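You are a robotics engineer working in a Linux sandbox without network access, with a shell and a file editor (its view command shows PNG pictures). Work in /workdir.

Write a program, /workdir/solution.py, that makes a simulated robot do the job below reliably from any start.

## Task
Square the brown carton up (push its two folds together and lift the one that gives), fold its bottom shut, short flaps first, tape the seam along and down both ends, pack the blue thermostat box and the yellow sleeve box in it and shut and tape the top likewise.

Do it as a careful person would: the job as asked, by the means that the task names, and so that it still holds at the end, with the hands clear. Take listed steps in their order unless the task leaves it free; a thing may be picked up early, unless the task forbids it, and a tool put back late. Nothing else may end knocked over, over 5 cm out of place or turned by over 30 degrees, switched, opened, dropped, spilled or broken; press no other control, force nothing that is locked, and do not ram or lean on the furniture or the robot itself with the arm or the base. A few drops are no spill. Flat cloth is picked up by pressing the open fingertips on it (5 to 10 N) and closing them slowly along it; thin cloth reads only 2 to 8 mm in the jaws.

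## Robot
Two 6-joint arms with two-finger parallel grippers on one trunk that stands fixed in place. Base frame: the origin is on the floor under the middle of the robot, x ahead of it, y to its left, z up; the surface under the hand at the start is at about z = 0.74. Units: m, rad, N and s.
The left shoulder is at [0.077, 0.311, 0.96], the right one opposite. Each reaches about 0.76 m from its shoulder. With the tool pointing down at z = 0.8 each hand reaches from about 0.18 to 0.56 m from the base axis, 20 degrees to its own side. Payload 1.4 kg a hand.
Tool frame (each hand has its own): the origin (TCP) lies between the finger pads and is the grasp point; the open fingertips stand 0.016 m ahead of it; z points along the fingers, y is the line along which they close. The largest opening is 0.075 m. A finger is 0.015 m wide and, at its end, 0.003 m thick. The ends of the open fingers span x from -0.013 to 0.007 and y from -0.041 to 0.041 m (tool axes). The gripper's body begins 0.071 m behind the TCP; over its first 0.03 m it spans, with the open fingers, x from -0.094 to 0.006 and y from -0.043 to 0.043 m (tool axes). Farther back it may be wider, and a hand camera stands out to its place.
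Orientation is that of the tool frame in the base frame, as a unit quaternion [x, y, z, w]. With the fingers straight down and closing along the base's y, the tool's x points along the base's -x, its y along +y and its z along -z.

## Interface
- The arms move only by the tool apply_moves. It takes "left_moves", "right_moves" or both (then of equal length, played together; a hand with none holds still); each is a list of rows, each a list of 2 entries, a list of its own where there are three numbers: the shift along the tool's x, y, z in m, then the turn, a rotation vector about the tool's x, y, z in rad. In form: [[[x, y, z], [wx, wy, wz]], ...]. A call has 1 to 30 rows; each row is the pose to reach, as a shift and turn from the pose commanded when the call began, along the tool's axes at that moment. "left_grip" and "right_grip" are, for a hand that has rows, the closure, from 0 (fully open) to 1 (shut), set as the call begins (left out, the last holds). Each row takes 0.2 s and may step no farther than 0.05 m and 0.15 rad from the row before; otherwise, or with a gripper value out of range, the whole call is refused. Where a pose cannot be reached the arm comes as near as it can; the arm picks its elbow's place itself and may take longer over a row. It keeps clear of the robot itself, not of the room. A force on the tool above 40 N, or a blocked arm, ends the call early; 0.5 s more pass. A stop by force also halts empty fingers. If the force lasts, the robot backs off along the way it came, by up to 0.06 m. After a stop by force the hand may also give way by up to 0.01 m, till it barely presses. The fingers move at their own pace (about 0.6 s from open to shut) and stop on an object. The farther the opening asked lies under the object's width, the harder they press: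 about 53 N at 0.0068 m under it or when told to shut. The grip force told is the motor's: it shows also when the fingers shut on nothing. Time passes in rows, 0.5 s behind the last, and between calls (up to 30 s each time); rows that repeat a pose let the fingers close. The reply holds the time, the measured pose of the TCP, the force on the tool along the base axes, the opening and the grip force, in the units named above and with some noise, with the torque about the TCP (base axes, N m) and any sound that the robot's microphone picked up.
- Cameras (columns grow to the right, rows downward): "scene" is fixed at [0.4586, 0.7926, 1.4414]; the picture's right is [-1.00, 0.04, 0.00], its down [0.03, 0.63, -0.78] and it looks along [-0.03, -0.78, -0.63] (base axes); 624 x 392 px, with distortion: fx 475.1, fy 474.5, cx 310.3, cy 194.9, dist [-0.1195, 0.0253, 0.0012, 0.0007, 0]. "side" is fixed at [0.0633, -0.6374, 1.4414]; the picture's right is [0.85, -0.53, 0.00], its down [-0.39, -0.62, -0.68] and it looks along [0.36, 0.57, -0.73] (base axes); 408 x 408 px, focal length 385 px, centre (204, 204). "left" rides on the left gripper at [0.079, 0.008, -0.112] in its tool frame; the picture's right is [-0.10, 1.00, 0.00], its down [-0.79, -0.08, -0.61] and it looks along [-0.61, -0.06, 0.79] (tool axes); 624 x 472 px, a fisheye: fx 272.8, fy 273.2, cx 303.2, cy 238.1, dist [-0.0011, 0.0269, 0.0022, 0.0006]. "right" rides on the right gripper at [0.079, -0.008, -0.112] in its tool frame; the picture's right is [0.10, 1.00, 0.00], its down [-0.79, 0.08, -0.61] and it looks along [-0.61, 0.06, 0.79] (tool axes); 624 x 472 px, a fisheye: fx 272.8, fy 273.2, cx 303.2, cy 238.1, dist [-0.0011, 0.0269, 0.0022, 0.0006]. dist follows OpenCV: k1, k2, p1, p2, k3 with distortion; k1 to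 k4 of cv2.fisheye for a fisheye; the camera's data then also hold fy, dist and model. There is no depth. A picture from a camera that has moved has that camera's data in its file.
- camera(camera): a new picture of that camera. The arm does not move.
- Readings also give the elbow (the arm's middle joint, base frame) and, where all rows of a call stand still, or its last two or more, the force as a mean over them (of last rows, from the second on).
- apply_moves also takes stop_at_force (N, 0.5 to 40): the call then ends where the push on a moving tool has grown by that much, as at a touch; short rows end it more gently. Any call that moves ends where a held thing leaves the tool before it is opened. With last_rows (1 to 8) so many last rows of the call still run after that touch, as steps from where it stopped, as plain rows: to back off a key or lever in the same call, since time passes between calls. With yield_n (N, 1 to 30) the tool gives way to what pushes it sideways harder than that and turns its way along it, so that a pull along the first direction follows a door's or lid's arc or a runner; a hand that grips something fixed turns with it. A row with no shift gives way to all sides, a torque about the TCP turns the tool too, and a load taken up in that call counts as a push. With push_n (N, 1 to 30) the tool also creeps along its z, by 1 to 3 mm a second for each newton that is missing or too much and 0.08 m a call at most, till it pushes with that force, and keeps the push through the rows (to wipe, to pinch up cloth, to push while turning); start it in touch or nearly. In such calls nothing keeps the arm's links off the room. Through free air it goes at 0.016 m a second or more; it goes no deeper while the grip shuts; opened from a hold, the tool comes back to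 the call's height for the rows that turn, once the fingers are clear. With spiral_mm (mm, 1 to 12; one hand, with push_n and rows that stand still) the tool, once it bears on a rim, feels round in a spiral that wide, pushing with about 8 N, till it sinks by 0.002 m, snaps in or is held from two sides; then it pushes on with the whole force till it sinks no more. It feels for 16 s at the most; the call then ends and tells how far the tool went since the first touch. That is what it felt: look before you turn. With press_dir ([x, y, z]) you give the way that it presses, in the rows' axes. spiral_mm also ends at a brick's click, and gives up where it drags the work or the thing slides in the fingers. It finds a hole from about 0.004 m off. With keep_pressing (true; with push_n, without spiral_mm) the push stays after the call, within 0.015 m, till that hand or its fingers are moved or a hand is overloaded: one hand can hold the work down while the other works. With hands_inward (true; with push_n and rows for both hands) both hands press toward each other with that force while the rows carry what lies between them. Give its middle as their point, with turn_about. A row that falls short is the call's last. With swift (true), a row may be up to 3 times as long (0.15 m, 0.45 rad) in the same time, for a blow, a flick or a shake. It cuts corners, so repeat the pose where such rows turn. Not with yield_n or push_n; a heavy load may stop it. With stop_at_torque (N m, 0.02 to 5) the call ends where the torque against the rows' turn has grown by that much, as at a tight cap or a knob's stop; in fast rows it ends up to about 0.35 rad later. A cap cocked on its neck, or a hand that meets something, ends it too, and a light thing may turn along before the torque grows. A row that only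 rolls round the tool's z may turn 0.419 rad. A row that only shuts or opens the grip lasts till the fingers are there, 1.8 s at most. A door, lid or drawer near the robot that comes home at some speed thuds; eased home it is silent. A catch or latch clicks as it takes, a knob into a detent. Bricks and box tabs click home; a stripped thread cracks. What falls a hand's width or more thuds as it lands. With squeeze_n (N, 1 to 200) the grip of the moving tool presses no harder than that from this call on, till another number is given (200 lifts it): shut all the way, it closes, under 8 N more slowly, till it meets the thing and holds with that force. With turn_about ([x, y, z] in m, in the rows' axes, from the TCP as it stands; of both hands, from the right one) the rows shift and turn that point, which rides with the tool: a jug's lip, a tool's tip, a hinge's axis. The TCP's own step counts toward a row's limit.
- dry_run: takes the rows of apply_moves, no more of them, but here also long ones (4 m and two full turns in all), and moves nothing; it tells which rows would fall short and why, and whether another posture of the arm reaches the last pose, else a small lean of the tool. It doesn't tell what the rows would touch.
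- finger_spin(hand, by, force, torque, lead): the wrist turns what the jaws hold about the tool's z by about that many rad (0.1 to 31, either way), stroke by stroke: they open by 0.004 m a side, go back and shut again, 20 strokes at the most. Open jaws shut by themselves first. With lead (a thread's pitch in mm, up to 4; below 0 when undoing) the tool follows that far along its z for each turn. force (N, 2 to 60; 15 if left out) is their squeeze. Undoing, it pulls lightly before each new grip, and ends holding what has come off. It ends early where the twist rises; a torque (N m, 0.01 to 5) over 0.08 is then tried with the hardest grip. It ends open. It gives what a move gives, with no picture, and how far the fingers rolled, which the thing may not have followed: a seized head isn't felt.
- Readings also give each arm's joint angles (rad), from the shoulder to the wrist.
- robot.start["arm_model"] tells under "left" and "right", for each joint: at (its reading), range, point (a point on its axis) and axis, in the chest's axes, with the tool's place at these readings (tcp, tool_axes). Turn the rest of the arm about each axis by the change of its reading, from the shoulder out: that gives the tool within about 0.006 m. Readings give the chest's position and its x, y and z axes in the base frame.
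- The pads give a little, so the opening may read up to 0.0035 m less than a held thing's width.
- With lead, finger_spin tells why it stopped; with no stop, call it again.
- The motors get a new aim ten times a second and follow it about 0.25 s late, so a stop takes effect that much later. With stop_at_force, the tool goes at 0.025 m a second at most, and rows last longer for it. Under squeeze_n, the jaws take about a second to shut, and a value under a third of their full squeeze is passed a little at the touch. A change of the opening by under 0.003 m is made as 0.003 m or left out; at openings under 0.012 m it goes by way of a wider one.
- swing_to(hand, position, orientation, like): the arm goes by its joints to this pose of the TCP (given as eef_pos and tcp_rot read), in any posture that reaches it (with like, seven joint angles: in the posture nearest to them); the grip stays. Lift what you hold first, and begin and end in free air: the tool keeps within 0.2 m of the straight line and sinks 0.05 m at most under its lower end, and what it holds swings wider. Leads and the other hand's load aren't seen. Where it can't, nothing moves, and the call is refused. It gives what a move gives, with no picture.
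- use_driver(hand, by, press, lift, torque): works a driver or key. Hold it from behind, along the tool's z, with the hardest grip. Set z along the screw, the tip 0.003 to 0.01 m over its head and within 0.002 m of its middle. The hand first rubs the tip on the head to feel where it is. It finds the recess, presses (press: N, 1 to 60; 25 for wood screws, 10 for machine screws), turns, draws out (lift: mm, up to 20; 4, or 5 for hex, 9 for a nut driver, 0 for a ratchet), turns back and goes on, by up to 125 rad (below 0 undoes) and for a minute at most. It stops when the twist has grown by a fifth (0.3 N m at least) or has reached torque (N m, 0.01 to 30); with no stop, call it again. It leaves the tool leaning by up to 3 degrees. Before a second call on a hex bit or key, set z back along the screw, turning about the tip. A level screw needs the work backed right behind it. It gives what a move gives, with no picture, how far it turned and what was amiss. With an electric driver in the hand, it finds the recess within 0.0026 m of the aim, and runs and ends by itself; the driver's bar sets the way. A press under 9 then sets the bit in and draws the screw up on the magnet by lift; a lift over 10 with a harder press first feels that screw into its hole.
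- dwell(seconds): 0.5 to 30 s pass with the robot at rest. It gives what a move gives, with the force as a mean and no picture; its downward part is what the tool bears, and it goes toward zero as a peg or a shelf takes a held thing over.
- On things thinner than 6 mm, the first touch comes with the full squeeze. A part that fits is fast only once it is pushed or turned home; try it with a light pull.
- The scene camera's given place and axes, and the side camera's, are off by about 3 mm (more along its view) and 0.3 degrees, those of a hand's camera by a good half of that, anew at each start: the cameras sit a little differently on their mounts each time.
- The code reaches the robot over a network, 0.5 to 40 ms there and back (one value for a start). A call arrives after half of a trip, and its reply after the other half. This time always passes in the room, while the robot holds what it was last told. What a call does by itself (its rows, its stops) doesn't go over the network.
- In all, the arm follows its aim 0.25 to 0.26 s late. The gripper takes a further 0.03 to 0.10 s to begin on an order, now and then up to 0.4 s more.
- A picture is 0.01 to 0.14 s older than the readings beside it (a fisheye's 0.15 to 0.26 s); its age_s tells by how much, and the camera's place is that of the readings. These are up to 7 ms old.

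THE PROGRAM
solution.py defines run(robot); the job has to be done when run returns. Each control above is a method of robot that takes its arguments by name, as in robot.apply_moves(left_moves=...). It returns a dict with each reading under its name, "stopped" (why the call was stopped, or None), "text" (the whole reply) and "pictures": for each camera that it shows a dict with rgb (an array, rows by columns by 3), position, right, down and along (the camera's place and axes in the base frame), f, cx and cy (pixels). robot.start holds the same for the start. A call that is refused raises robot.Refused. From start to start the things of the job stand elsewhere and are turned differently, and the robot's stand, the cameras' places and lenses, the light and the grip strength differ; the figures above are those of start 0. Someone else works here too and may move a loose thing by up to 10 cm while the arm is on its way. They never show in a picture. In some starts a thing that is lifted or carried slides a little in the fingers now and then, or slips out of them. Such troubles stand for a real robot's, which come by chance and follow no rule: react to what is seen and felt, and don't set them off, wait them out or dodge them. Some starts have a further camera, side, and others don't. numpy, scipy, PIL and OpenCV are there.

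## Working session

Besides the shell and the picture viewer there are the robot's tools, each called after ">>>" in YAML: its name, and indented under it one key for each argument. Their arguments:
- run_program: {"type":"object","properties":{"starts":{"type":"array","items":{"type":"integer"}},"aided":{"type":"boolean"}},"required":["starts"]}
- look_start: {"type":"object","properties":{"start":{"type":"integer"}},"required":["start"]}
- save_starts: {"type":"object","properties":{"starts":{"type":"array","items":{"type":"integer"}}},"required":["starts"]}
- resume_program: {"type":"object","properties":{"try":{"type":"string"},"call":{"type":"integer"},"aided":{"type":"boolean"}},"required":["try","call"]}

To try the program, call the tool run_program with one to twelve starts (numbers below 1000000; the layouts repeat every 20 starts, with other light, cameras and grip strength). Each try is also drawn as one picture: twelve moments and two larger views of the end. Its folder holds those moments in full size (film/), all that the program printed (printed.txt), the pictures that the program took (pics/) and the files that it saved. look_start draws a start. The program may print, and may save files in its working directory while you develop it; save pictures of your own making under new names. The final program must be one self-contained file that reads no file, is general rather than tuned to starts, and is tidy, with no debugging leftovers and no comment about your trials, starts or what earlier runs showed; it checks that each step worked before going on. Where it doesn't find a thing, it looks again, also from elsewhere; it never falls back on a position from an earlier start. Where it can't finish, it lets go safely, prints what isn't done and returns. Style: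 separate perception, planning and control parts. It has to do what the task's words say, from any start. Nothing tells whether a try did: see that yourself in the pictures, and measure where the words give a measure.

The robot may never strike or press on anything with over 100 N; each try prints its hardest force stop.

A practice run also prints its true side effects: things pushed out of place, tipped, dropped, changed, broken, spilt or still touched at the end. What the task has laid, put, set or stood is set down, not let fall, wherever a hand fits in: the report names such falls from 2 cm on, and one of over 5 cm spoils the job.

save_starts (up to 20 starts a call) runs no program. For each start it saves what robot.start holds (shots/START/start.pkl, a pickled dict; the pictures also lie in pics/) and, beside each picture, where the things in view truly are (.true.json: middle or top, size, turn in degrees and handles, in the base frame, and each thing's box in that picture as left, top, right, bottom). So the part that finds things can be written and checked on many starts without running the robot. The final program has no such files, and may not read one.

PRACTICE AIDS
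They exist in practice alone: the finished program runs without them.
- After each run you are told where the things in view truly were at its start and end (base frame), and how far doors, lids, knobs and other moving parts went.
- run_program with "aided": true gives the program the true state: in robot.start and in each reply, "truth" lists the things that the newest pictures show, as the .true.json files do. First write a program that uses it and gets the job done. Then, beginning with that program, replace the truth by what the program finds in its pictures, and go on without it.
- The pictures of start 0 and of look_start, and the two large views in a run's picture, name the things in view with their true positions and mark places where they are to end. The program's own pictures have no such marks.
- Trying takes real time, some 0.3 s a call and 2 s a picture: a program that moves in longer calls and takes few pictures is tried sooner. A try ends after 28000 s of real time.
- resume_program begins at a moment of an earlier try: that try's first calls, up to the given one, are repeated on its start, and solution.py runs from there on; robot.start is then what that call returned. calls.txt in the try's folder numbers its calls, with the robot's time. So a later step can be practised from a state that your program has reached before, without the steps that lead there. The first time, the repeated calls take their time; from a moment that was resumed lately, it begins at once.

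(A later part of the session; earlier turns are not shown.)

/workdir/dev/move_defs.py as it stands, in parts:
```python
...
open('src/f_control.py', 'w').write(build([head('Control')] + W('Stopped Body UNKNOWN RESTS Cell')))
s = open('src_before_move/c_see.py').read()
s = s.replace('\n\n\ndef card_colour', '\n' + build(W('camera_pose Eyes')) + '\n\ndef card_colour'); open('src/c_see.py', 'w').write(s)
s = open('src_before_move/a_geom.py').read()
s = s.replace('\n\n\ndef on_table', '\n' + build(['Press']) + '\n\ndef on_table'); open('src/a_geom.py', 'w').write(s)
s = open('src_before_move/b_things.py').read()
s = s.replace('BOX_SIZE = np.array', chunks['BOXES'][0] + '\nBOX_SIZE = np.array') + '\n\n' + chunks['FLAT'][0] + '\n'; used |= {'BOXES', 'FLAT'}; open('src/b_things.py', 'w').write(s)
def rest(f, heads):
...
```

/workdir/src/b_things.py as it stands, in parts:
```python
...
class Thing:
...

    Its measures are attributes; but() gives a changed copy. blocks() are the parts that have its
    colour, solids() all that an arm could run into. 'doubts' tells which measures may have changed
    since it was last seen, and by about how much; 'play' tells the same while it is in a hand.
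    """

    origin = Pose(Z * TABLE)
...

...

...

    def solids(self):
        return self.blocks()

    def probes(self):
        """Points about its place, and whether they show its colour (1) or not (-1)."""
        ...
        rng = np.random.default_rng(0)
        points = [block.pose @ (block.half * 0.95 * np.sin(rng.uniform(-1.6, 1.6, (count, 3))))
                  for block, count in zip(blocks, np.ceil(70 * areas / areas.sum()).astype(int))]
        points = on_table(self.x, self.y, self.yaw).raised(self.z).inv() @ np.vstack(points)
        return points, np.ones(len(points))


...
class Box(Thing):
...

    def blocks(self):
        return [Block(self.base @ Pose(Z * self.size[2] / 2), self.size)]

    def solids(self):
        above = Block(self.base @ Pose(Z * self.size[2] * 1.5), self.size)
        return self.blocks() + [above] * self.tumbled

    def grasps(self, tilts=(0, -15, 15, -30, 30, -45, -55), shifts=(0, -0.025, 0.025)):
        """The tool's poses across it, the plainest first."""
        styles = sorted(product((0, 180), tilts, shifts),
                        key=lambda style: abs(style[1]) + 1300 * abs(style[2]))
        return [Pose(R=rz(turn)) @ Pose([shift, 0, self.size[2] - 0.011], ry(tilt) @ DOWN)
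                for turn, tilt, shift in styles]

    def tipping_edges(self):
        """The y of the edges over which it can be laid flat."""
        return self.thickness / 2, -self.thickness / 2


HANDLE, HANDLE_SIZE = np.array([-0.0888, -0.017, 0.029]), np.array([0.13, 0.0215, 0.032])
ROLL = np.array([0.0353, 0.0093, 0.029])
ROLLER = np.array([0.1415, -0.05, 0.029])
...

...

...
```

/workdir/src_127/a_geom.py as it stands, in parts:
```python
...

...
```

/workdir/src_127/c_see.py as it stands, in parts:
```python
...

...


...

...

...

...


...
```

View /workdir/v/a.png

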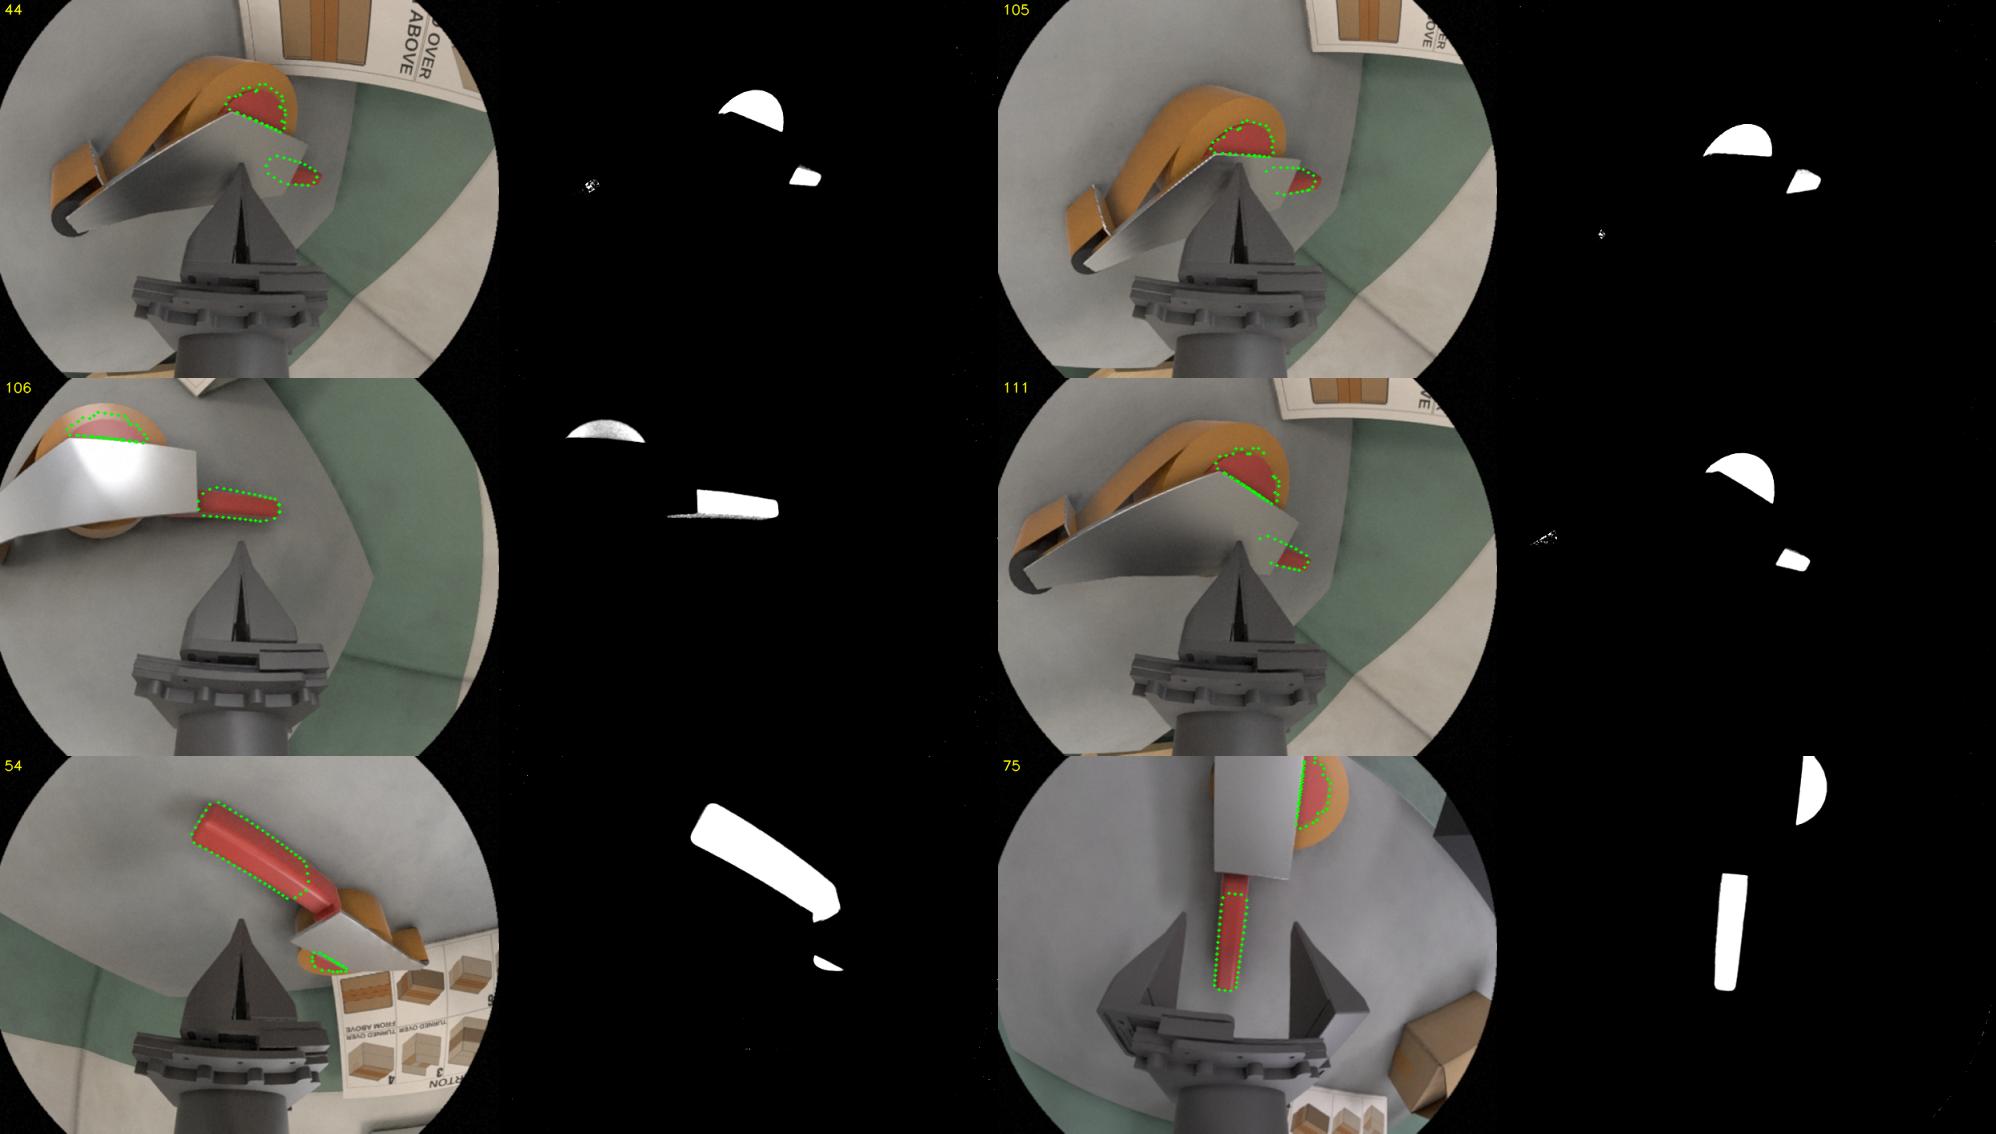

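```bash
cd /workdir && python3 - <<'E'
exec(open('dev/ed.py').read())
s=open('src/b_things.py').read()
a=s.index('''    def blocks(self):
        """The hub and the handle.'''); b=s.index('    def grasp(self, dip, camera=-1')
s=s[:a]+'''    def blocks(self):
        pose, across = self.pose, 2 * HUB_RADIUS * 0.987
        face = ROLL + Z * (-0.023 if self.rolled == 180 else 0.023)
        hub = [Block(pose @ Pose(face, rz(turn)), [across, across * 0.199, 0.001])
               for turn in np.arange(0, 180, 22.5)]
        return hub + [Block(pose @ Pose(HANDLE), HANDLE_SIZE - 0.004 * (1 - axis))
                      for axis in (X, Y, Z)]

    def tape_roll(self, width):
        pose = self.pose
        return [Block(pose @ Pose(ROLL, rz(turn)), [0.107, 0.044, width])
                for turn in (0, 45, 90, 135)]

    def covers(self):
        plate = Block(self.pose @ Pose([0.008, -0.006, 0.001]), [0.145, 0.06, 0.002])
        return [plate] + self.tape_roll(0.044) if self.rolled else []

    def solids(self):
        nose = Block(self.pose @ Pose([0.113, -0.037, 0.029]), [0.081, 0.05, 0.058])
        return self.tape_roll(0.058) + [nose, Block(self.pose @ Pose(HANDLE), HANDLE_SIZE)]

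'''+s[b:]
open('src/b_things.py','w').write(s)
sub('b_things.py','''blocks() are the parts that have its
    colour, solids() all that an arm could run into. 'doubts' tells which measures may have changed
    since it was last seen, and by about how much; 'play' tells the same while it is in a hand.
''','''blocks() are the parts that have its
    colour, covers() the parts that may hide these, and solids() all that an arm could run into.
    'doubts' tells which measures may have changed since it was last seen, and by about how much;
    'play' tells the same while it is in a hand.
''')
sub('b_things.py','''    def solids(self):
        return self.blocks()

''','''    def covers(self):
        return []

    def solids(self):
        return self.blocks()

''')
sub('b_things.py','''        points = [block.pose @ (block.half * 0.95 * np.sin(rng.uniform(-1.6, 1.6, (count, 3))))
                  for block, count in zip(blocks, np.ceil(70 * areas / areas.sum()).astype(int))]
        points = on_table(self.x, self.y, self.yaw).raised(self.z).inv() @ np.vstack(points)
''','''        points = np.vstack([
            block.pose @ (block.half * 0.95 * np.sin(rng.uniform(-1.6, 1.6, (count, 3))))
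            for block, count in zip(blocks, np.ceil(70 * areas / areas.sum()).astype(int))])
        points = [point for point in points if np.isinf(cast(point, Z, self.covers()))]
        points = on_table(self.x, self.y, self.yaw).raised(self.z).inv() @ points
''')
# cast is geometry
s=open('src/c_see.py').read(); a=s.index('def cast('); b=s.index('FINGER_HULL ='); cast=s[a:b]; open('src/c_see.py','w').write(s[:a]+s[b:])
sub('a_geom.py','SHELF = Block(',cast+'SHELF = Block(')
sub('c_see.py','def outline(picture, camera, blocks):','def outline(picture, camera, blocks, covers):')
sub('c_see.py','    keep = picture.clear_view(points, camera)\n','    keep = picture.clear_view(points, camera, covers)\n')
sub('c_see.py','def clear_view(self, points, camera=None):','def clear_view(self, points, camera=None, covers=()):')
sub('c_see.py','[SHELF, MAST] + self.screens)','[SHELF, MAST, *self.screens, *covers])')
sub('c_see.py','''        blocks, edges, seen = self._thing(state).blocks(), [], []
        for picture, camera in zip(self.pictures, self._cameras(state)):
            numbers, spots, outward = outline(picture, camera, blocks)''','''        thing, edges, seen = self._thing(state), [], []
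        blocks = thing.blocks()
        for picture, camera in zip(self.pictures, self._cameras(state)):
            numbers, spots, outward = outline(picture, camera, blocks, thing.covers())''')
E
grep -n "outline(" dev/lib.py dev/*.py | head -5; sed -i 's/outline(p,\(c\|camera\|cam\),blocks)/outline(p,\1,blocks,())/' dev/lib.py; grep -n "outline(" dev/lib.py; dev/build.sh -
cat > /tmp/ev.py <<'E'
import sys,re
run=sys.argv[1]
for l in open(f'/workdir/runs/{run}/log.txt'):
    m=re.search(r'fit(\d+) tape g q=([\d.]+).*tilt (\d+)',l)
    if not m or int(m[3])<30 or 'pitch' in l: continue
    n=int(m[1])
    d=load_fit(run,n); t=d['truth']['red tape gun']
    c=np.array(t['centre']); h=np.array(t['handles'][0])
    if sum(p.name in HANDS for p in d['P'])>2: continue
    g=Gun(x=c[0]+.03,y=c[1]-.03,yaw=t['yaw']+50)
    F=[Fit(search(k,d['P'],.2,180)[0],k.doubts,d['P']) for k in g.fallen()]
    f=max(F,key=lambda f:f.match.sum()*f.quality); H=f.thing.pose@[-.0933,-.017,.029]; C=f.thing.pose@[0,0,.029]
    H0=d['thing'].pose@[-.0933,-.017,.029]; C0=d['thing'].pose@[0,0,.029]
    print(run[-4:],n,'tilt',t['tilt'],'old',d['thing'].rolled,m[2],'e%.0f'%(1e3*max(np.linalg.norm(H0-h),np.linalg.norm(C0-c))),'| new',f.thing.rolled,'%.2f'%f.quality,'e%.0f'%(1e3*max(np.linalg.norm(H-h),np.linalg.norm(C-c))),'sd %.1f'%(1e3*max(f.errors['x'],f.errors['y'],.002*f.errors['yaw'])),[f'{x.match.sum()}/{x.seen.sum()}' for x in F])
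E
nproc; for s in 6001 6002 6003 6005 6009 6011 6012 6013 6016 6019; do ( (echo "exec(open('/workdir/dev/sol.py').read())"; cat /tmp/ev.py) > /tmp/ev_$s.py; OMP_NUM_THREADS=1 timeout 550 python3 /tmp/ev_$s.py 129_start$s > /tmp/ev_$s.txt 2>&1 ) & done; wait; cat /tmp/ev_6*.txt | awk '{ if ($0 ~ /sd [0-5]\./) print }' | cut -c1-130
```

```text
dev/lib.py:15:        n,s,o=outline(pic,cam,blocks)
dev/expo.py:18:            nu,sp,ow=outline(p,c,B)
dev/lib.py:15:        n,s,o=outline(pic,cam,blocks)
15:        n,s,o=outline(pic,cam,blocks)
2
6005 38 tilt 176 old 0 0.75 e177 | new 180 1.00 e2 sd 3.4 ['16/37', '32/32', '5/22', '4/30']
6005 59 tilt 176 old 0 0.59 e167 | new 180 1.00 e3 sd 2.7 ['26/69', '45/45', '24/51', '11/63']
6005 60 tilt 176 old 0 0.60 e175 | new 0 0.86 e35 sd 2.6 ['50/58', '34/40', '2/17', '13/34']
6005 62 tilt 176 old 0 0.69 e189 | new 0 0.91 e38 sd 2.6 ['62/68', '50/50', '45/69', '22/65']
6005 65 tilt 176 old 0 0.63 e179 | new 0 0.94 e38 sd 2.7 ['59/63', '47/47', '5/27', '18/58']
6005 67 tilt 176 old 90 0.64 e175 | new 180 0.93 e7 sd 4.1 ['14/48', '26/28', '26/38', '20/26']
6005 68 tilt 176 old 180 0.47 e182 | new 180 0.86 e3 sd 3.7 ['20/32', '48/56', '39/60', '23/62']
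6005 69 tilt 176 old 0 0.53 e175 | new 180 0.86 e4 sd 2.8 ['69/88', '68/79', '56/91', '37/90']
6005 71 tilt 176 old 180 0.61 e180 | new 180 0.87 e4 sd 3.9 ['12/55', '40/46', '33/60', '27/64']
6005 72 tilt 176 old 180 0.61 e176 | new 180 1.00 e6 sd 3.0 ['21/82', '49/49', '3/54', '23/98']
6005 73 tilt 175 old 180 0.93 e4 | new 180 1.00 e4 sd 3.0 ['31/71', '63/63', '52/67', '22/63']
6005 74 tilt 176 old 180 0.91 e4 | new 180 0.98 e4 sd 3.1 ['20/63', '48/49', '33/48', '17/54']
6005 75 tilt 175 old 180 0.82 e4 | new 180 1.00 e5 sd 2.7 ['6/47', '55/55', '3/7', '22/84']
6005 77 tilt 176 old 180 0.76 e5 | new 180 0.98 e4 sd 2.6 ['31/63', '48/49', '12/72', '8/20']
6005 78 tilt 176 old 180 0.94 e7 | new 180 1.00 e7 sd 3.1 ['23/69', '41/41', '9/30', '18/39']
6009 92 tilt 90 old 90 0.06 e157 | new -90 0.80 e4 sd 4.5 ['0/1', '19/19', '8/9', '36/45']
6009 97 tilt 90 old -90 0.85 e2 | new -90 0.93 e2 sd 2.9 ['43/65', '34/40', '39/41', '74/80']
6009 98 tilt 90 old -90 0.65 e4 | new -90 0.75 e4 sd 4.5 ['2/42', '18/32', '13/18', '42/56']
6009 99 tilt 90 old -90 0.84 e2 | new -90 0.96 e2 sd 3.6 ['16/68', '7/23', '6/22', '47/49']
6009 100 tilt 90 old -90 0.61 e6 | new -90 0.72 e6 sd 4.6 ['1/37', '16/28', '26/30', '39/54']
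6009 101 tilt 90 old -90 0.84 e3 | new -90 0.96 e3 sd 3.6 ['24/73', '15/24', '8/23', '47/49']
6009 102 tilt 90 old -90 0.59 e6 | new -90 0.70 e5 sd 4.6 ['2/43', '22/33', '13/17', '37/53']
6009 103 tilt 90 old -90 0.84 e3 | new -90 0.96 e3 sd 3.6 ['35/90', '8/22', '9/24', '47/49']
6009 104 tilt 90 old -90 0.60 e6 | new -90 0.72 e6 sd 4.5 ['2/39', '12/24', '27/32', '38/53']
6009 105 tilt 90 old -90 0.84 e4 | new -90 0.96 e4 sd 3.6 ['27/80', '12/25', '11/25', '47/49']
6009 106 tilt 90 old -90 0.63 e5 | new -90 0.75 e5 sd 4.5 ['2/44', '6/20', '11/22', '41/55']
6009 107 tilt 90 old -90 0.84 e4 | new -90 0.96 e4 sd 3.6 ['17/44', '13/24', '8/26', '47/49']
6009 108 tilt 90 old -90 0.68 e5 | new -90 0.81 e5 sd 4.5 ['2/34', '22/33', '26/31', '42/52']
6009 109 tilt 90 old -90 0.84 e4 | new -90 0.96 e3 sd 3.6 ['28/84', '8/22', '18/27', '47/49']
6009 110 tilt 90 old -90 0.65 e5 | new -90 0.77 e5 sd 4.5 ['2/45', '22/32', '27/31', '40/52']
6009 111 tilt 90 old -90 0.84 e3 | new -90 0.96 e3 sd 3.6 ['31/90', '7/22', '9/25', '46/48']
6009 112 tilt 90 old -90 0.68 e5 | new -90 0.80 e5 sd 4.5 ['2/43', '16/28', '26/31', '45/56']
6009 113 tilt 90 old -90 0.84 e3 | new -90 0.96 e3 sd 3.6 ['35/91', '20/30', '11/25', '47/49']
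6009 114 tilt 90 old -90 0.83 e5 | new -90 0.96 e5 sd 3.5 ['29/87', '6/18', '10/25', '48/50']
6009 115 tilt 90 old -90 0.68 e6 | new -90 0.80 e5 sd 4.5 ['1/41', '12/24', '25/31', '43/54']
6009 116 tilt 90 old -90 0.84 e3 | new -90 0.96 e3 sd 3.6 ['35/92', '22/29', '11/26', '47/49']
6009 117 tilt 90 old -90 0.64 e5 | new -90 0.72 e5 sd 4.8 ['1/43', '21/32', '6/14', '39/54']
6009 118 tilt 90 old -90 0.84 e4 | new -90 0.94 e4 sd 3.6 ['24/75', '9/23', '24/29', '46/49']
6009 119 tilt 90 old -90 0.71 e5 | new -90 0.84 e5 sd 4.6 ['0/35', '21/29', '9/14', '41/49']
6009 120 tilt 90 old -90 0.83 e5 | new -90 0.94 e4 sd 3.6 ['23/53', '7/21', '21/25', '45/48']
6009 121 tilt 90 old -90 0.70 e6 | new -90 0.81 e6 sd 4.7 ['3/73', '17/26', '8/13', '39/48']
6009 122 tilt 90 old -90 0.87 e4 | new -90 0.96 e4 sd 3.6 ['22/50', '7/21', '24/26', '45/47']
6009 123 tilt 90 old -90 0.81 e6 | new -90 0.96 e6 sd 4.8 ['4/74', '20/26', '2/2', '44/46']
6009 124 tilt 90 old -90 0.94 e5 | new -90 1.00 e5 sd 3.6 ['19/52', '7/20', '23/26', '48/48']
6009 125 tilt 90 old -90 0.83 e7 | new -90 0.92 e7 sd 4.3 ['2/13', '5/13', '16/44', '44/48']
6009 126 tilt 90 old -90 0.98 e4 | new -90 1.00 e4 sd 3.5 ['20/49', '9/23', '24/27', '50/50']
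6009 127 tilt 90 old -90 0.92 e6 | new -90 0.96 e6 sd 3.7 ['1/29', '19/21', '13/50', '45/47']
6009 128 tilt 90 old -90 0.98 e5 | new -90 1.00 e5 sd 3.4 ['21/51', '23/28', '27/29', '50/50']
6009 129 tilt 90 old -90 0.90 e7 | new -90 0.98 e7 sd 3.7 ['6/52', '13/20', '13/47', '45/46']
6009 130 tilt 90 old -90 0.98 e5 | new -90 0.98 e5 sd 3.4 ['18/51', '24/28', '26/29', '49/50']
6009 131 tilt 90 old -90 0.98 e5 | new -90 0.98 e5 sd 3.4 ['20/53', '22/28', '28/30', '49/50']
6009 132 tilt 90 old -90 0.95 e4 | new -90 0.98 e4 sd 3.5 ['3/4', '23/25', '2/2', '42/43']
6009 133 tilt 90 old -90 0.98 e5 | new -90 1.00 e5 sd 3.4 ['19/49', '25/32', '27/29', '48/48']
6009 134 tilt 90 old -90 0.93 e6 | new -90 0.95 e6 sd 3.6 ['3/4', '21/22', '2/2', '40/42']
6009 135 tilt 90 old -90 1.00 e4 | new -90 1.00 e4 sd 3.4 ['20/50', '21/27', '25/27', '47/47']
6009 136 tilt 90 old -90 1.00 e4 | new -90 1.00 e4 sd 3.5 ['3/4', '21/21', '2/2', '40/40']
6009 137 tilt 90 old -90 1.00 e4 | new -90 1.00 e4 sd 3.3 ['20/37', '26/32', '15/22', '48/48']
6009 138 tilt 90 old -90 1.00 e4 | new -90 1.00 e4 sd 3.3 ['0/2', '21/21', '2/2', '40/40']
6009 139 tilt 90 old -90 1.00 e4 | new -90 1.00 e4 sd 3.2 ['3/6', '25/31', '9/18', '48/48']
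6009 140 tilt 90 old -90 1.00 e4 | new -90 1.00 e4 sd 3.4 ['0/2', '21/21', '2/2', '40/40']
6009 141 tilt 90 old -90 1.00 e4 | new -90 1.00 e4 sd 3.2 ['3/6', '22/27', '9/17', '48/48']
6009 143 tilt 90 old -90 1.00 e4 | new -90 1.00 e4 sd 3.2 ['4/5', '17/24', '11/16', '48/48']
6009 144 tilt 90 old -90 1.00 e4 | new -90 1.00 e4 sd 3.2 ['2/3', '21/21', '4/4', '39/39']
6009 145 tilt 90 old -90 1.00 e4 | new -90 1.00 e4 sd 3.2 ['4/6', '26/32', '9/16', '48/48']
6009 146 tilt 90 old -90 1.00 e4 | new -90 1.00 e4 sd 3.2 ['0/2', '21/21', '4/4', '40/40']
6009 147 tilt 90 old -90 1.00 e3 | new -90 1.00 e4 sd 3.2 ['24/37', '26/32', '9/16', '47/47']
6009 148 tilt 90 old -90 1.00 e4 | new -90 1.00 e4 sd 3.2 ['22/43', '26/32', '9/16', '47/47']
6009 150 tilt 90 old -90 0.98 e4 | new -90 0.98 e4 sd 3.2 ['3/7', '26/32', '11/16', '47/48']
6009 152 tilt 90 old -90 1.00 e3 | new -90 1.00 e3 sd 3.2 ['2/5', '11/22', '11/14', '47/47']
6009 153 tilt 90 old -90 1.00 e4 | new -90 1.00 e4 sd 3.2 ['1/2', '21/21', '4/4', '40/40']
6009 154 tilt 90 old -90 1.00 e4 | new -90 1.00 e4 sd 3.2 ['4/6', '14/22', '11/14', '48/48']
6009 156 tilt 90 old -90 1.00 e4 | new -90 1.00 e4 sd 3.2 ['0/6', '22/27', '11/13', '46/46']
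6009 158 tilt 90 old -90 1.00 e3 | new -90 1.00 e4 sd 3.2 ['0/6', '23/27', '11/13', '46/46']
6009 159 tilt 90 old -90 1.00 e3 | new -90 1.00 e3 sd 3.1 ['1/1', '21/21', '5/5', '40/40']
6009 160 tilt 90 old -90 1.00 e3 | new -90 1.00 e4 sd 3.1 ['2/4', '23/27', '11/14', '46/46']
6009 161 tilt 90 old -90 1.00 e3 | new -90 1.00 e3 sd 3.1 ['1/2', '21/21', '6/6', '40/40']
6009 162 tilt 90 old -90 1.00 e3 | new -90 1.00 e3 sd 3.1 ['3/5', '15/21', '11/14', '46/46']
6009 163 tilt 90 old -90 1.00 e3 | new -90 1.00 e3 sd 3.1 ['1/1', '21/21', '5/5', '40/40']
6009 164 tilt 90 old -90 1.00 e3 | new -90 1.00 e4 sd 3.2 ['2/4', '23/27', '11/14', '46/46']
6009 165 tilt 90 old -90 1.00 e4 | new -90 1.00 e4 sd 3.2 ['1/5', '23/27', '11/14', '46/46']
6009 166 tilt 90 old -90 1.00 e3 | new -90 1.00 e3 sd 3.1 ['1/2', '21/21', '5/5', '40/40']
6009 167 tilt 90 old -90 1.00 e4 | new -90 1.00 e4 sd 3.2 ['2/4', '23/27', '11/14', '46/46']
6009 168 tilt 90 old -90 0.98 e3 | new -90 0.98 e3 sd 3.1 ['1/1', '21/21', '5/5', '40/41']
6009 169 tilt 90 old -90 1.00 e3 | new -90 1.00 e4 sd 3.2 ['2/4', '16/21', '11/14', '46/46']
6009 171 tilt 90 old -90 1.00 e3 | new -90 1.00 e4 sd 3.2 ['0/6', '23/27', '11/13', '46/46']
6009 172 tilt 90 old -90 1.00 e3 | new -90 1.00 e3 sd 3.2 ['1/1', '21/21', '5/5', '39/39']
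6009 173 tilt 90 old -90 0.98 e4 | new -90 1.00 e4 sd 3.2 ['0/6', '23/27', '11/14', '46/46']
6009 174 tilt 90 old -90 1.00 e3 | new -90 1.00 e3 sd 3.1 ['1/2', '21/21', '5/5', '40/40']
6009 175 tilt 90 old -90 1.00 e3 | new -90 1.00 e4 sd 3.2 ['1/4', '23/27', '12/14', '46/46']
6009 176 tilt 90 old -90 1.00 e3 | new -90 1.00 e3 sd 3.1 ['1/2', '21/21', '5/5', '40/40']
6009 177 tilt 90 old -90 1.00 e3 | new -90 1.00 e4 sd 3.1 ['2/5', '15/21', '11/15', '46/46']
6009 179 tilt 90 old -90 1.00 e3 | new -90 1.00 e3 sd 3.2 ['2/4', '23/27', '11/14', '46/46']
6009 181 tilt 90 old -90 1.00 e3 | new -90 1.00 e3 sd 3.1 ['2/5', '23/26', '11/14', '46/46']
6009 182 tilt 90 old -90 1.00 e4 | new -90 1.00 e4 sd 3.2 ['2/4', '23/27', '11/14', '46/46']
6009 184 tilt 90 old -90 1.00 e3 | new -90 1.00 e3 sd 3.2 ['2/4', '23/27', '11/14', '46/46']
6009 185 tilt 90 old -90 0.97 e3 | new -90 1.00 e3 sd 3.1 ['1/1', '21/21', '4/4', '39/39']
6009 186 tilt 90 old -90 1.00 e3 | new -90 1.00 e3 sd 3.1 ['2/5', '13/22', '11/14', '47/47']
6009 187 tilt 90 old -90 1.00 e3 | new -90 1.00 e3 sd 3.1 ['1/1', '21/21', '4/4', '40/40']
6009 188 tilt 90 old -90 1.00 e4 | new -90 1.00 e4 sd 3.2 ['2/4', '23/27', '11/14', '47/47']
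6009 190 tilt 90 old -90 1.00 e3 | new -90 0.98 e3 sd 3.2 ['2/5', '23/27', '11/15', '46/47']
6009 191 tilt 90 old -90 0.97 e3 | new -90 1.00 e3 sd 3.1 ['1/2', '21/21', '5/5', '39/39']
6009 192 tilt 90 old -90 1.00 e3 | new -90 1.00 e4 sd 3.1 ['1/4', '16/21', '11/13', '46/46']
6009 194 tilt 90 old -90 1.00 e3 | new -90 1.00 e4 sd 3.1 ['2/4', '23/27', '11/14', '46/46']
6009 195 tilt 90 old -90 0.97 e3 | new -90 0.97 e3 sd 3.1 ['1/1', '21/21', '5/5', '39/40']
6009 196 tilt 90 old -90 1.00 e3 | new -90 1.00 e4 sd 3.1 ['2/4', '12/22', '11/15', '46/46']
6009 197 tilt 90 old -90 1.00 e3 | new -90 1.00 e3 sd 3.1 ['1/1', '21/21', '5/5', '40/40']
6009 198 tilt 90 old -90 1.00 e3 | new -90 1.00 e4 sd 3.1 ['2/4', '23/27', '11/14', '46/46']
6009 199 tilt 90 old -90 1.00 e4 | new -90 1.00 e5 sd 3.2 ['1/5', '23/27', '11/14', '46/46']
6009 200 tilt 90 old -90 1.00 e3 | new -90 1.00 e3 sd 3.1 ['1/1', '21/21', '5/5', '40/40']
6009 201 tilt 90 old -90 1.00 e3 | new -90 0.98 e3 sd 3.2 ['1/7', '23/27', '11/15', '47/48']
6009 202 tilt 90 old -90 1.00 e3 | new -90 1.00 e3 sd 3.1 ['1/1', '21/21', '5/5', '40/40']
6009 203 tilt 90 old -90 1.00 e4 | new -90 1.00 e4 sd 3.1 ['2/5', '15/22', '11/15', '46/46']
6009 205 tilt 90 old -90 1.00 e3 | new -90 1.00 e3 sd 3.1 ['2/4', '23/27', '11/15', '47/47']
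6009 206 tilt 90 old -90 0.98 e3 | new -90 0.98 e3 sd 3.1 ['1/2', '21/21', '5/5', '40/41']
6009 207 tilt 90 old -90 1.00 e3 | new -90 1.00 e3 sd 3.2 ['2/4', '23/27', '11/14', '47/47']
6009 208 tilt 90 old -90 0.97 e4 | new -90 0.97 e4 sd 3.1 ['1/2', '21/21', '5/5', '39/40']
6009 209 tilt 90 old -90 1.00 e3 | new -90 1.00 e4 sd 3.2 ['2/5', '23/27', '11/15', '47/47']
6009 210 tilt 90 old -90 1.00 e3 | new -90 1.00 e3 sd 3.1 ['1/2', '21/21', '5/5', '41/41']
6009 211 tilt 90 old -90 1.00 e4 | new -90 1.00 e4 sd 3.2 ['3/5', '14/22', '11/14', '47/47']
6009 212 tilt 90 old -90 1.00 e3 | new -90 1.00 e3 sd 3.1 ['1/1', '21/21', '5/5', '41/41']
6009 213 tilt 90 old -90 1.00 e3 | new -90 1.00 e4 sd 3.2 ['2/6', '15/22', '11/14', '46/46']
6009 214 tilt 90 old -90 1.00 e3 | new -90 1.00 e3 sd 3.1 ['1/2', '21/21', '5/5', '40/40']
6009 215 tilt 90 old -90 1.00 e3 | new -90 1.00 e3 sd 3.2 ['2/5', '15/21', '11/14', '47/47']
6009 216 tilt 90 old -90 1.00 e3 | new -90 1.00 e3 sd 3.1 ['1/2', '21/21', '4/4', '41/41']
6009 217 tilt 90 old -90 0.98 e4 | new -90 1.00 e4 sd 3.2 ['2/4', '15/22', '11/15', '46/46']
6009 219 tilt 90 old -90 1.00 e4 | new -90 1.00 e4 sd 3.2 ['3/5', '12/22', '11/15', '46/46']
6009 220 tilt 90 old -90 1.00 e3 | new -90 1.00 e3 sd 3.1 ['1/2', '21/21', '5/5', '40/40']
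6009 221 tilt 90 old -90 1.00 e4 | new -90 1.00 e4 sd 3.2 ['3/5', '13/22', '11/15', '47/47']
6009 222 tilt 90 old -90 1.00 e3 | new -90 1.00 e3 sd 3.1 ['1/2', '21/21', '6/6', '40/40']
6009 223 tilt 90 old -90 0.98 e4 | new -90 0.98 e4 sd 3.2 ['2/4', '15/21', '11/14', '45/46']
6009 225 tilt 90 old -90 1.00 e4 | new -90 0.98 e4 sd 3.2 ['2/4', '14/22', '15/17', '45/46']
6009 227 tilt 90 old -90 0.98 e4 | new -90 0.98 e4 sd 3.2 ['2/4', '14/22', '12/14', '45/46']
6009 228 tilt 90 old -90 0.97 e3 | new -90 0.97 e4 sd 3.1 ['1/2', '21/21', '6/6', '39/40']
6009 229 tilt 90 old -90 0.98 e4 | new -90 0.98 e4 sd 3.2 ['2/4', '12/22', '11/13', '45/46']
6009 230 tilt 90 old -90 1.00 e3 | new -90 1.00 e3 sd 3.1 ['1/1', '21/21', '6/6', '40/40']
6009 231 tilt 90 old -90 1.00 e4 | new -90 0.98 e4 sd 3.2 ['3/4', '13/21', '11/14', '45/46']
6013 45 tilt 90 old -90 0.89 e5 | new -90 0.91 e5 sd 3.4 ['17/54', '24/48', '1/18', '59/65']
6013 47 tilt 90 old -90 0.86 e4 | new -90 0.87 e4 sd 2.7 ['17/78', '34/56', '0/0', '61/70']
6013 48 tilt 90 old -90 0.68 e8 | new -90 0.92 e8 sd 5.1 ['0/0', '6/19', '0/1', '23/25']
6013 50 tilt 90 old -90 0.89 e4 | new -90 0.90 e4 sd 2.7 ['17/78', '34/57', '0/0', '63/70']
6013 51 tilt 90 old -90 0.66 e8 | new -90 0.88 e8 sd 4.6 ['4/26', '7/16', '1/2', '21/24']
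6013 53 tilt 90 old -90 0.96 e4 | new -90 0.97 e4 sd 3.4 ['15/55', '9/42', '5/19', '66/68']
6013 54 tilt 90 old -90 0.68 e7 | new -90 0.92 e7 sd 4.6 ['8/32', '5/14', '4/23', '23/25']
6013 56 tilt 90 old -90 0.96 e4 | new -90 0.97 e4 sd 3.4 ['13/53', '10/44', '4/17', '66/68']
6013 57 tilt 90 old -90 0.66 e9 | new -90 0.88 e8 sd 4.9 ['6/26', '6/14', '0/6', '21/24']
6013 59 tilt 90 old -90 0.83 e4 | new -90 0.84 e4 sd 2.9 ['23/100', '26/43', '4/19', '57/68']
6013 60 tilt 90 old -90 0.66 e9 | new -90 0.88 e9 sd 4.7 ['3/26', '8/15', '0/6', '21/24']
6013 62 tilt 90 old -90 0.87 e5 | new -90 0.88 e4 sd 3.0 ['24/101', '24/61', '9/32', '52/59']
6013 63 tilt 90 old -90 0.68 e8 | new -90 0.91 e8 sd 4.6 ['0/1', '7/14', '0/0', '21/23']
6013 65 tilt 90 old -90 0.87 e5 | new -90 0.88 e4 sd 3.0 ['18/101', '26/78', '2/19', '49/56']
6013 66 tilt 90 old -90 0.68 e9 | new -90 0.91 e8 sd 4.6 ['0/1', '8/15', '0/0', '21/23']
6013 68 tilt 90 old -90 0.86 e5 | new -90 0.88 e4 sd 3.2 ['22/118', '14/62', '7/33', '50/57']
6013 69 tilt 90 old -90 0.67 e9 | new -90 0.87 e9 sd 4.6 ['3/26', '14/22', '0/9', '20/23']
6013 70 tilt 90 old -90 0.69 e9 | new -90 0.88 e9 sd 4.5 ['6/38', '7/15', '0/0', '22/25']
6013 72 tilt 90 old -90 0.85 e4 | new -90 0.88 e4 sd 2.7 ['5/25', '41/70', '0/0', '64/73']
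6013 73 tilt 90 old -90 0.69 e9 | new -90 0.88 e9 sd 4.8 ['0/1', '6/15', '0/0', '22/25']
6013 75 tilt 90 old -90 0.86 e5 | new -90 0.89 e5 sd 2.9 ['8/28', '22/62', '21/46', '62/70']
6013 76 tilt 90 old -90 0.68 e9 | new -90 0.88 e9 sd 5.0 ['8/35', '6/15', '0/0', '21/24']
6013 78 tilt 90 old -90 0.86 e5 | new -90 0.87 e5 sd 3.0 ['17/100', '22/59', '7/31', '60/69']
6013 79 tilt 90 old -90 0.68 e9 | new -90 0.88 e9 sd 4.8 ['6/26', '10/17', '0/0', '21/24']
6013 81 tilt 90 old -90 0.84 e6 | new -90 0.90 e5 sd 3.0 ['22/100', '26/57', '4/33', '53/59']
6013 82 tilt 90 old -90 0.69 e10 | new -90 0.88 e10 sd 5.0 ['6/37', '7/16', '0/0', '22/25']
6013 84 tilt 90 old -90 0.80 e5 | new -90 0.87 e5 sd 3.1 ['21/101', '23/54', '4/16', '47/54']
6013 85 tilt 90 old -90 0.62 e9 | new -90 0.80 e9 sd 4.6 ['4/21', '6/13', '0/1', '20/25']
6013 87 tilt 90 old -90 0.83 e5 | new -90 0.87 e5 sd 3.2 ['20/104', '24/54', '3/34', '47/54']
6013 88 tilt 90 old -90 0.58 e9 | new -90 0.76 e9 sd 4.6 ['2/20', '14/22', '0/11', '19/25']
6013 90 tilt 90 old -90 0.80 e6 | new -90 0.87 e6 sd 3.3 ['18/99', '21/49', '4/27', '46/53']
6013 91 tilt 90 old -90 0.58 e9 | new -90 0.76 e9 sd 4.5 ['2/17', '13/23', '0/1', '19/25']
6013 93 tilt 90 old -90 0.81 e6 | new -90 0.88 e6 sd 3.4 ['19/100', '22/49', '6/26', '46/52']
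6013 94 tilt 90 old -90 0.58 e10 | new -90 0.73 e10 sd 4.6 ['2/30', '13/22', '2/6', '19/26']
6013 96 tilt 90 old -90 0.67 e10 | new 180 0.40 e127 sd 5.5 ['3/18', '10/25', '5/21', '2/10']
6013 97 tilt 90 old -90 0.57 e12 | new -90 0.71 e12 sd 5.6 ['2/17', '8/19', '3/16', '17/24']
6013 98 tilt 90 old -90 0.71 e9 | new -90 1.00 e9 sd 5.9 ['3/13', '5/21', '8/17', '22/22']
6013 99 tilt 90 old -90 0.61 e10 | new -90 0.77 e10 sd 4.5 ['2/17', '12/21', '0/0', '20/26']
6013 101 tilt 90 old -90 0.75 e8 | new -90 0.80 e8 sd 3.8 ['23/96', '15/39', '0/0', '39/49']
6013 102 tilt 90 old -90 0.59 e10 | new -90 0.73 e11 sd 4.7 ['2/19', '10/21', '7/19', '19/26']
6013 104 tilt 90 old -90 0.57 e12 | new -90 0.71 e11 sd 5.4 ['2/17', '10/21', '6/17', '17/24']
6013 105 tilt 90 old -90 0.72 e8 | new -90 0.96 e7 sd 5.9 ['7/18', '8/22', '2/5', '22/23']
6013 106 tilt 90 old -90 0.77 e7 | new -90 0.85 e7 sd 3.9 ['12/50', '12/34', '0/0', '39/46']
6013 107 tilt 90 old -90 0.59 e11 | new -90 0.73 e11 sd 4.6 ['1/23', '7/23', '0/0', '19/26']
6013 109 tilt 90 old -90 0.60 e14 | new -90 0.72 e13 sd 5.5 ['2/15', '10/20', '5/17', '18/25']
6013 112 tilt 90 old -90 0.71 e10 | new 180 0.46 e120 sd 4.4 ['4/25', '13/28', '0/0', '2/15']
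6013 113 tilt 90 old -90 0.62 e14 | new -90 0.68 e14 sd 5.7 ['6/42', '10/17', '8/22', '17/25']
6013 114 tilt 90 old -90 0.55 e18 | new -90 0.60 e16 sd 5.3 ['6/36', '10/17', '5/17', '15/25']
6013 115 tilt 90 old -90 0.88 e9 | new -90 0.88 e9 sd 3.7 ['13/66', '12/52', '38/59', '50/57']
6013 116 tilt 90 old -90 0.70 e11 | new 180 0.63 e113 sd 3.9 ['3/26', '19/30', '14/95', '5/14']
6013 118 tilt 90 old -90 0.73 e11 | new 180 0.44 e122 sd 4.9 ['4/21', '12/27', '5/17', '2/12']
6013 120 tilt 90 old -90 0.71 e10 | new 180 0.41 e112 sd 5.4 ['5/25', '11/27', '6/17', '3/12']
6013 122 tilt 90 old -90 0.71 e10 | new 180 0.50 e112 sd 4.3 ['5/19', '14/28', '5/17', '3/13']
6013 124 tilt 90 old -90 0.71 e10 | new 180 0.44 e122 sd 5.1 ['3/13', '12/27', '5/18', '3/12']
6013 126 tilt 90 old -90 0.71 e11 | new 180 0.57 e119 sd 4.6 ['4/20', '16/28', '3/18', '4/17']
6013 128 tilt 90 old -90 0.71 e10 | new 180 0.46 e112 sd 5.3 ['5/19', '13/28', '3/10', '3/13']
6013 130 tilt 90 old -90 0.71 e10 | new 180 0.50 e111 sd 4.4 ['3/19', '14/28', '5/18', '4/13']
6013 135 tilt 90 old -90 0.89 e10 | new -90 0.88 e10 sd 3.8 ['19/66', '12/52', '38/60', '50/57']
6013 136 tilt 90 old -90 0.72 e10 | new 180 0.63 e114 sd 3.9 ['3/29', '19/30', '17/124', '3/17']
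6013 138 tilt 90 old -90 0.89 e10 | new -90 0.89 e10 sd 3.7 ['12/65', '15/52', '37/60', '51/57']
6013 139 tilt 90 old -90 0.71 e11 | new 180 0.60 e113 sd 3.9 ['2/33', '18/30', '0/4', '2/11']
6013 141 tilt 90 old -90 0.89 e9 | new -90 0.89 e10 sd 3.7 ['15/67', '11/49', '39/58', '51/57']
6013 142 tilt 90 old -90 0.71 e10 | new 180 0.55 e115 sd 4.2 ['3/15', '17/31', '0/1', '4/13']
6013 143 tilt 90 old -90 0.55 e16 | new -90 0.68 e15 sd 5.7 ['9/43', '2/9', '4/16', '17/25']
6013 144 tilt 90 old -90 0.89 e10 | new -90 0.89 e10 sd 3.8 ['18/66', '16/52', '39/60', '51/57']
6013 145 tilt 90 old -90 0.70 e10 | new 180 0.60 e112 sd 3.9 ['2/26', '18/30', '4/20', '5/19']
6013 147 tilt 90 old -90 0.89 e10 | new -90 0.89 e10 sd 3.7 ['19/66', '17/52', '38/58', '51/57']
6013 148 tilt 90 old -90 0.71 e11 | new -90 0.92 e11 sd 3.8 ['2/30', '17/31', '4/18', '24/26']
6013 150 tilt 90 old -90 0.89 e10 | new -90 0.89 e10 sd 3.8 ['19/66', '18/53', '39/59', '51/57']
6013 151 tilt 90 old -90 0.71 e11 | new 180 0.55 e112 sd 3.9 ['3/38', '17/31', '0/0', '3/14']
6013 153 tilt 90 old -90 0.88 e10 | new -90 0.88 e10 sd 3.8 ['17/66', '18/53', '38/58', '50/57']
6013 154 tilt 90 old -90 0.71 e10 | new 180 0.60 e112 sd 3.9 ['3/15', '18/30', '0/0', '2/9']
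6013 156 tilt 90 old -90 0.86 e9 | new -90 0.86 e9 sd 3.7 ['16/66', '11/48', '39/60', '49/57']
6013 157 tilt 90 old -90 0.88 e9 | new -90 0.88 e9 sd 3.8 ['13/63', '9/47', '10/34', '50/57']
6013 160 tilt 90 old -90 0.71 e10 | new 180 0.48 e112 sd 5.4 ['5/22', '13/27', '5/17', '4/13']
6013 162 tilt 90 old -90 0.71 e10 | new 180 0.56 e120 sd 5.0 ['4/18', '15/27', '4/18', '4/12']
6013 164 tilt 90 old -90 0.72 e10 | new 180 0.52 e111 sd 5.5 ['4/18', '14/27', '4/17', '2/11']
6013 166 tilt 90 old -90 0.71 e10 | new 180 0.57 e118 sd 4.4 ['3/22', '16/28', '3/19', '3/13']
6013 168 tilt 90 old -90 0.71 e10 | new 180 0.44 e122 sd 5.1 ['4/22', '12/27', '6/21', '2/13']
6013 170 tilt 90 old -90 0.71 e10 | new 180 0.46 e120 sd 5.0 ['4/18', '13/28', '5/20', '3/12']
6013 172 tilt 90 old -90 0.71 e10 | new 180 0.50 e120 sd 4.7 ['5/18', '14/28', '5/17', '2/11']
6013 175 tilt 90 old -90 0.88 e10 | new -90 0.88 e10 sd 3.8 ['18/67', '11/40', '36/59', '50/57']
6013 176 tilt 90 old -90 0.69 e11 | new -90 0.92 e11 sd 3.8 ['2/24', '20/30', '4/24', '24/26']
6013 178 tilt 90 old -90 0.71 e10 | new 180 0.50 e110 sd 4.2 ['3/19', '14/28', '5/19', '3/11']
6013 179 tilt 90 old -90 0.67 e14 | new -90 0.69 e16 sd 5.9 ['12/55', '9/17', '4/16', '18/26']
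6013 180 tilt 90 old -90 0.71 e11 | new -90 0.92 e11 sd 4.1 ['4/28', '15/28', '4/19', '22/24']
6013 182 tilt 90 old -90 0.89 e10 | new -90 0.89 e10 sd 3.7 ['12/63', '16/51', '37/61', '51/57']
6013 183 tilt 90 old -90 0.71 e10 | new -90 0.92 e11 sd 3.8 ['2/22', '19/30', '0/0', '24/26']
6013 185 tilt 90 old -90 0.71 e10 | new 180 0.50 e111 sd 4.6 ['3/20', '14/28', '4/18', '1/8']
6013 187 tilt 90 old -90 0.89 e11 | new -90 0.88 e11 sd 3.8 ['18/67', '6/22', '40/58', '50/57']
6013 188 tilt 90 old -90 0.71 e10 | new -90 0.92 e11 sd 3.8 ['3/27', '20/32', '4/23', '24/26']
6013 190 tilt 90 old -90 0.88 e9 | new -90 0.88 e9 sd 3.8 ['16/66', '17/52', '43/58', '50/57']
6013 191 tilt 90 old -90 0.71 e10 | new -90 0.92 e11 sd 3.8 ['4/24', '20/32', '9/113', '24/26']
6013 193 tilt 90 old -90 0.89 e9 | new -90 0.89 e10 sd 3.8 ['17/67', '5/23', '37/59', '51/57']
6013 194 tilt 90 old -90 0.71 e11 | new -90 0.92 e11 sd 3.7 ['3/15', '20/32', '0/0', '24/26']
6013 195 tilt 90 old -90 0.59 e15 | new -90 0.68 e15 sd 5.9 ['9/39', '9/17', '5/16', '17/25']
6013 196 tilt 90 old -90 0.89 e10 | new -90 0.89 e10 sd 3.8 ['21/66', '17/52', '37/59', '51/57']
6013 197 tilt 90 old -90 0.68 e11 | new -90 0.92 e11 sd 3.8 ['3/13', '20/30', '4/23', '23/25']
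6013 199 tilt 90 old -90 0.88 e10 | new -90 0.88 e10 sd 3.8 ['18/67', '16/52', '39/61', '50/57']
6013 200 tilt 90 old -90 0.71 e10 | new -90 0.96 e10 sd 3.8 ['3/38', '17/31', '3/24', '24/25']
6013 202 tilt 90 old -90 0.88 e8 | new -90 0.88 e9 sd 3.8 ['12/61', '16/52', '29/55', '50/57']
6013 203 tilt 90 old -90 0.73 e11 | new -90 1.00 e11 sd 3.8 ['5/23', '17/31', '5/17', '24/24']
6013 205 tilt 90 old -90 0.89 e9 | new -90 0.89 e10 sd 3.8 ['17/66', '13/48', '39/60', '51/57']
6013 206 tilt 90 old -90 0.73 e10 | new -90 1.00 e11 sd 3.8 ['4/30', '19/32', '3/24', '24/24']
6013 208 tilt 90 old -90 0.88 e9 | new -90 0.88 e9 sd 3.8 ['18/65', '11/44', '43/58', '50/57']
6013 209 tilt 90 old -90 0.73 e11 | new -90 1.00 e11 sd 3.8 ['4/21', '17/31', '23/52', '24/24']
6013 211 tilt 90 old -90 0.89 e10 | new -90 0.89 e10 sd 3.8 ['18/65', '5/23', '41/59', '51/57']
6013 212 tilt 90 old -90 0.73 e10 | new 180 0.62 e111 sd 3.9 ['3/35', '20/32', '5/26', '4/18']
6013 214 tilt 90 old -90 0.89 e11 | new -90 0.89 e11 sd 3.9 ['16/65', '11/47', '37/57', '51/57']
6013 215 tilt 90 old -90 0.73 e12 | new -90 1.00 e12 sd 3.7 ['7/45', '20/32', '23/53', '24/24']
6013 217 tilt 90 old -90 0.89 e10 | new -90 0.89 e11 sd 3.9 ['16/65', '11/44', '43/59', '51/57']
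6013 218 tilt 90 old -90 0.71 e11 | new 180 0.65 e113 sd 3.9 ['2/16', '20/31', '4/29', '5/15']
6013 219 tilt 90 old -90 0.63 e14 | new -90 0.65 e14 sd 5.4 ['6/41', '9/16', '9/21', '17/26']
6016 42 tilt 176 old 180 0.73 e3 | new 180 0.96 e3 sd 4.3 ['8/46', '53/55', '8/39', '6/49']
6016 43 tilt 176 old 180 0.68 e3 | new 180 0.96 e3 sd 4.8 ['7/49', '52/54', '5/36', '7/47']
6016 44 tilt 180 old 180 0.51 e14 | new 180 0.91 e15 sd 2.8 ['8/28', '20/22', '8/38', '6/24']
6016 45 tilt 180 old 180 0.63 e14 | new 180 0.84 e12 sd 5.1 ['12/36', '46/55', '3/9', '0/19']
6016 51 tilt 176 old 180 0.62 e4 | new 180 0.96 e5 sd 2.4 ['7/12', '85/89', '0/0', '0/0']
6016 52 tilt 176 old 180 0.78 e3 | new 180 0.99 e3 sd 2.4 ['24/107', '116/117', '80/86', '51/116']
6016 53 tilt 176 old 180 0.76 e3 | new 180 1.00 e3 sd 2.5 ['22/138', '90/90', '77/83', '46/107']
6016 54 tilt 176 old 180 0.83 e4 | new 180 1.00 e4 sd 2.6 ['73/121', '73/73', '43/72', '36/68']
6016 55 tilt 176 old 180 0.89 e4 | new 0 0.91 e175 sd 2.4 ['68/75', '61/61', '34/76', '0/4']
6016 57 tilt 176 old 180 0.93 e4 | new 0 0.81 e177 sd 2.4 ['69/85', '56/58', '16/81', '0/21']
6016 58 tilt 176 old 180 0.86 e8 | new 180 1.00 e9 sd 3.1 ['34/84', '49/49', '88/183', '19/55']
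6016 97 tilt 176 old 180 0.54 e31 | new 180 1.00 e4 sd 3.9 ['4/25', '34/34', '8/25', '8/27']
6016 98 tilt 176 old 180 0.45 e35 | new 180 1.00 e2 sd 2.8 ['9/63', '52/52', '0/3', '0/0']
6016 103 tilt 176 old 180 0.68 e7 | new 180 1.00 e4 sd 3.9 ['0/7', '34/34', '7/26', '8/29']
6016 104 tilt 176 old 180 0.70 e8 | new 180 1.00 e4 sd 4.2 ['6/43', '31/31', '7/25', '8/28']
6016 105 tilt 180 old 180 0.55 e16 | new 180 0.57 e14 sd 4.0 ['15/39', '16/28', '10/28', '3/3']
6016 106 tilt 176 old 180 0.53 e8 | new 180 0.89 e3 sd 2.8 ['0/1', '40/45', '7/54', '8/54']
6016 107 tilt 176 old 180 0.65 e6 | new 180 0.92 e3 sd 2.2 ['0/11', '65/71', '9/28', '5/33']
6016 109 tilt 176 old 180 0.53 e22 | new 180 0.97 e3 sd 2.9 ['4/43', '39/40', '6/11', '3/17']
6016 110 tilt 176 old 180 0.73 e7 | new 180 0.97 e3 sd 2.4 ['7/28', '71/73', '2/17', '2/32']
6016 111 tilt 179 old 180 0.64 e14 | new 180 0.91 e13 sd 2.7 ['4/12', '20/22', '13/31', '5/10']
6016 113 tilt 180 old 180 0.69 e12 | new 0 0.84 e174 sd 3.8 ['53/63', '42/45', '5/15', '6/36']
6016 114 tilt 180 old 180 0.68 e12 | new 0 0.87 e174 sd 3.9 ['52/60', '41/44', '5/15', '6/52']
6016 117 tilt 176 old 180 0.77 e5 | new 180 1.00 e6 sd 4.1 ['0/3', '15/15', '1/3', '0/2']
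6016 118 tilt 176 old 180 0.69 e6 | new 180 1.00 e6 sd 4.1 ['6/24', '14/14', '0/2', '0/0']
6016 119 tilt 176 old 180 0.70 e5 | new 180 1.00 e6 sd 4.0 ['0/7', '13/13', '0/7', '0/0']
6016 120 tilt 176 old 180 0.66 e7 | new 180 0.87 e7 sd 4.0 ['5/36', '13/15', '0/0', '0/0']
```

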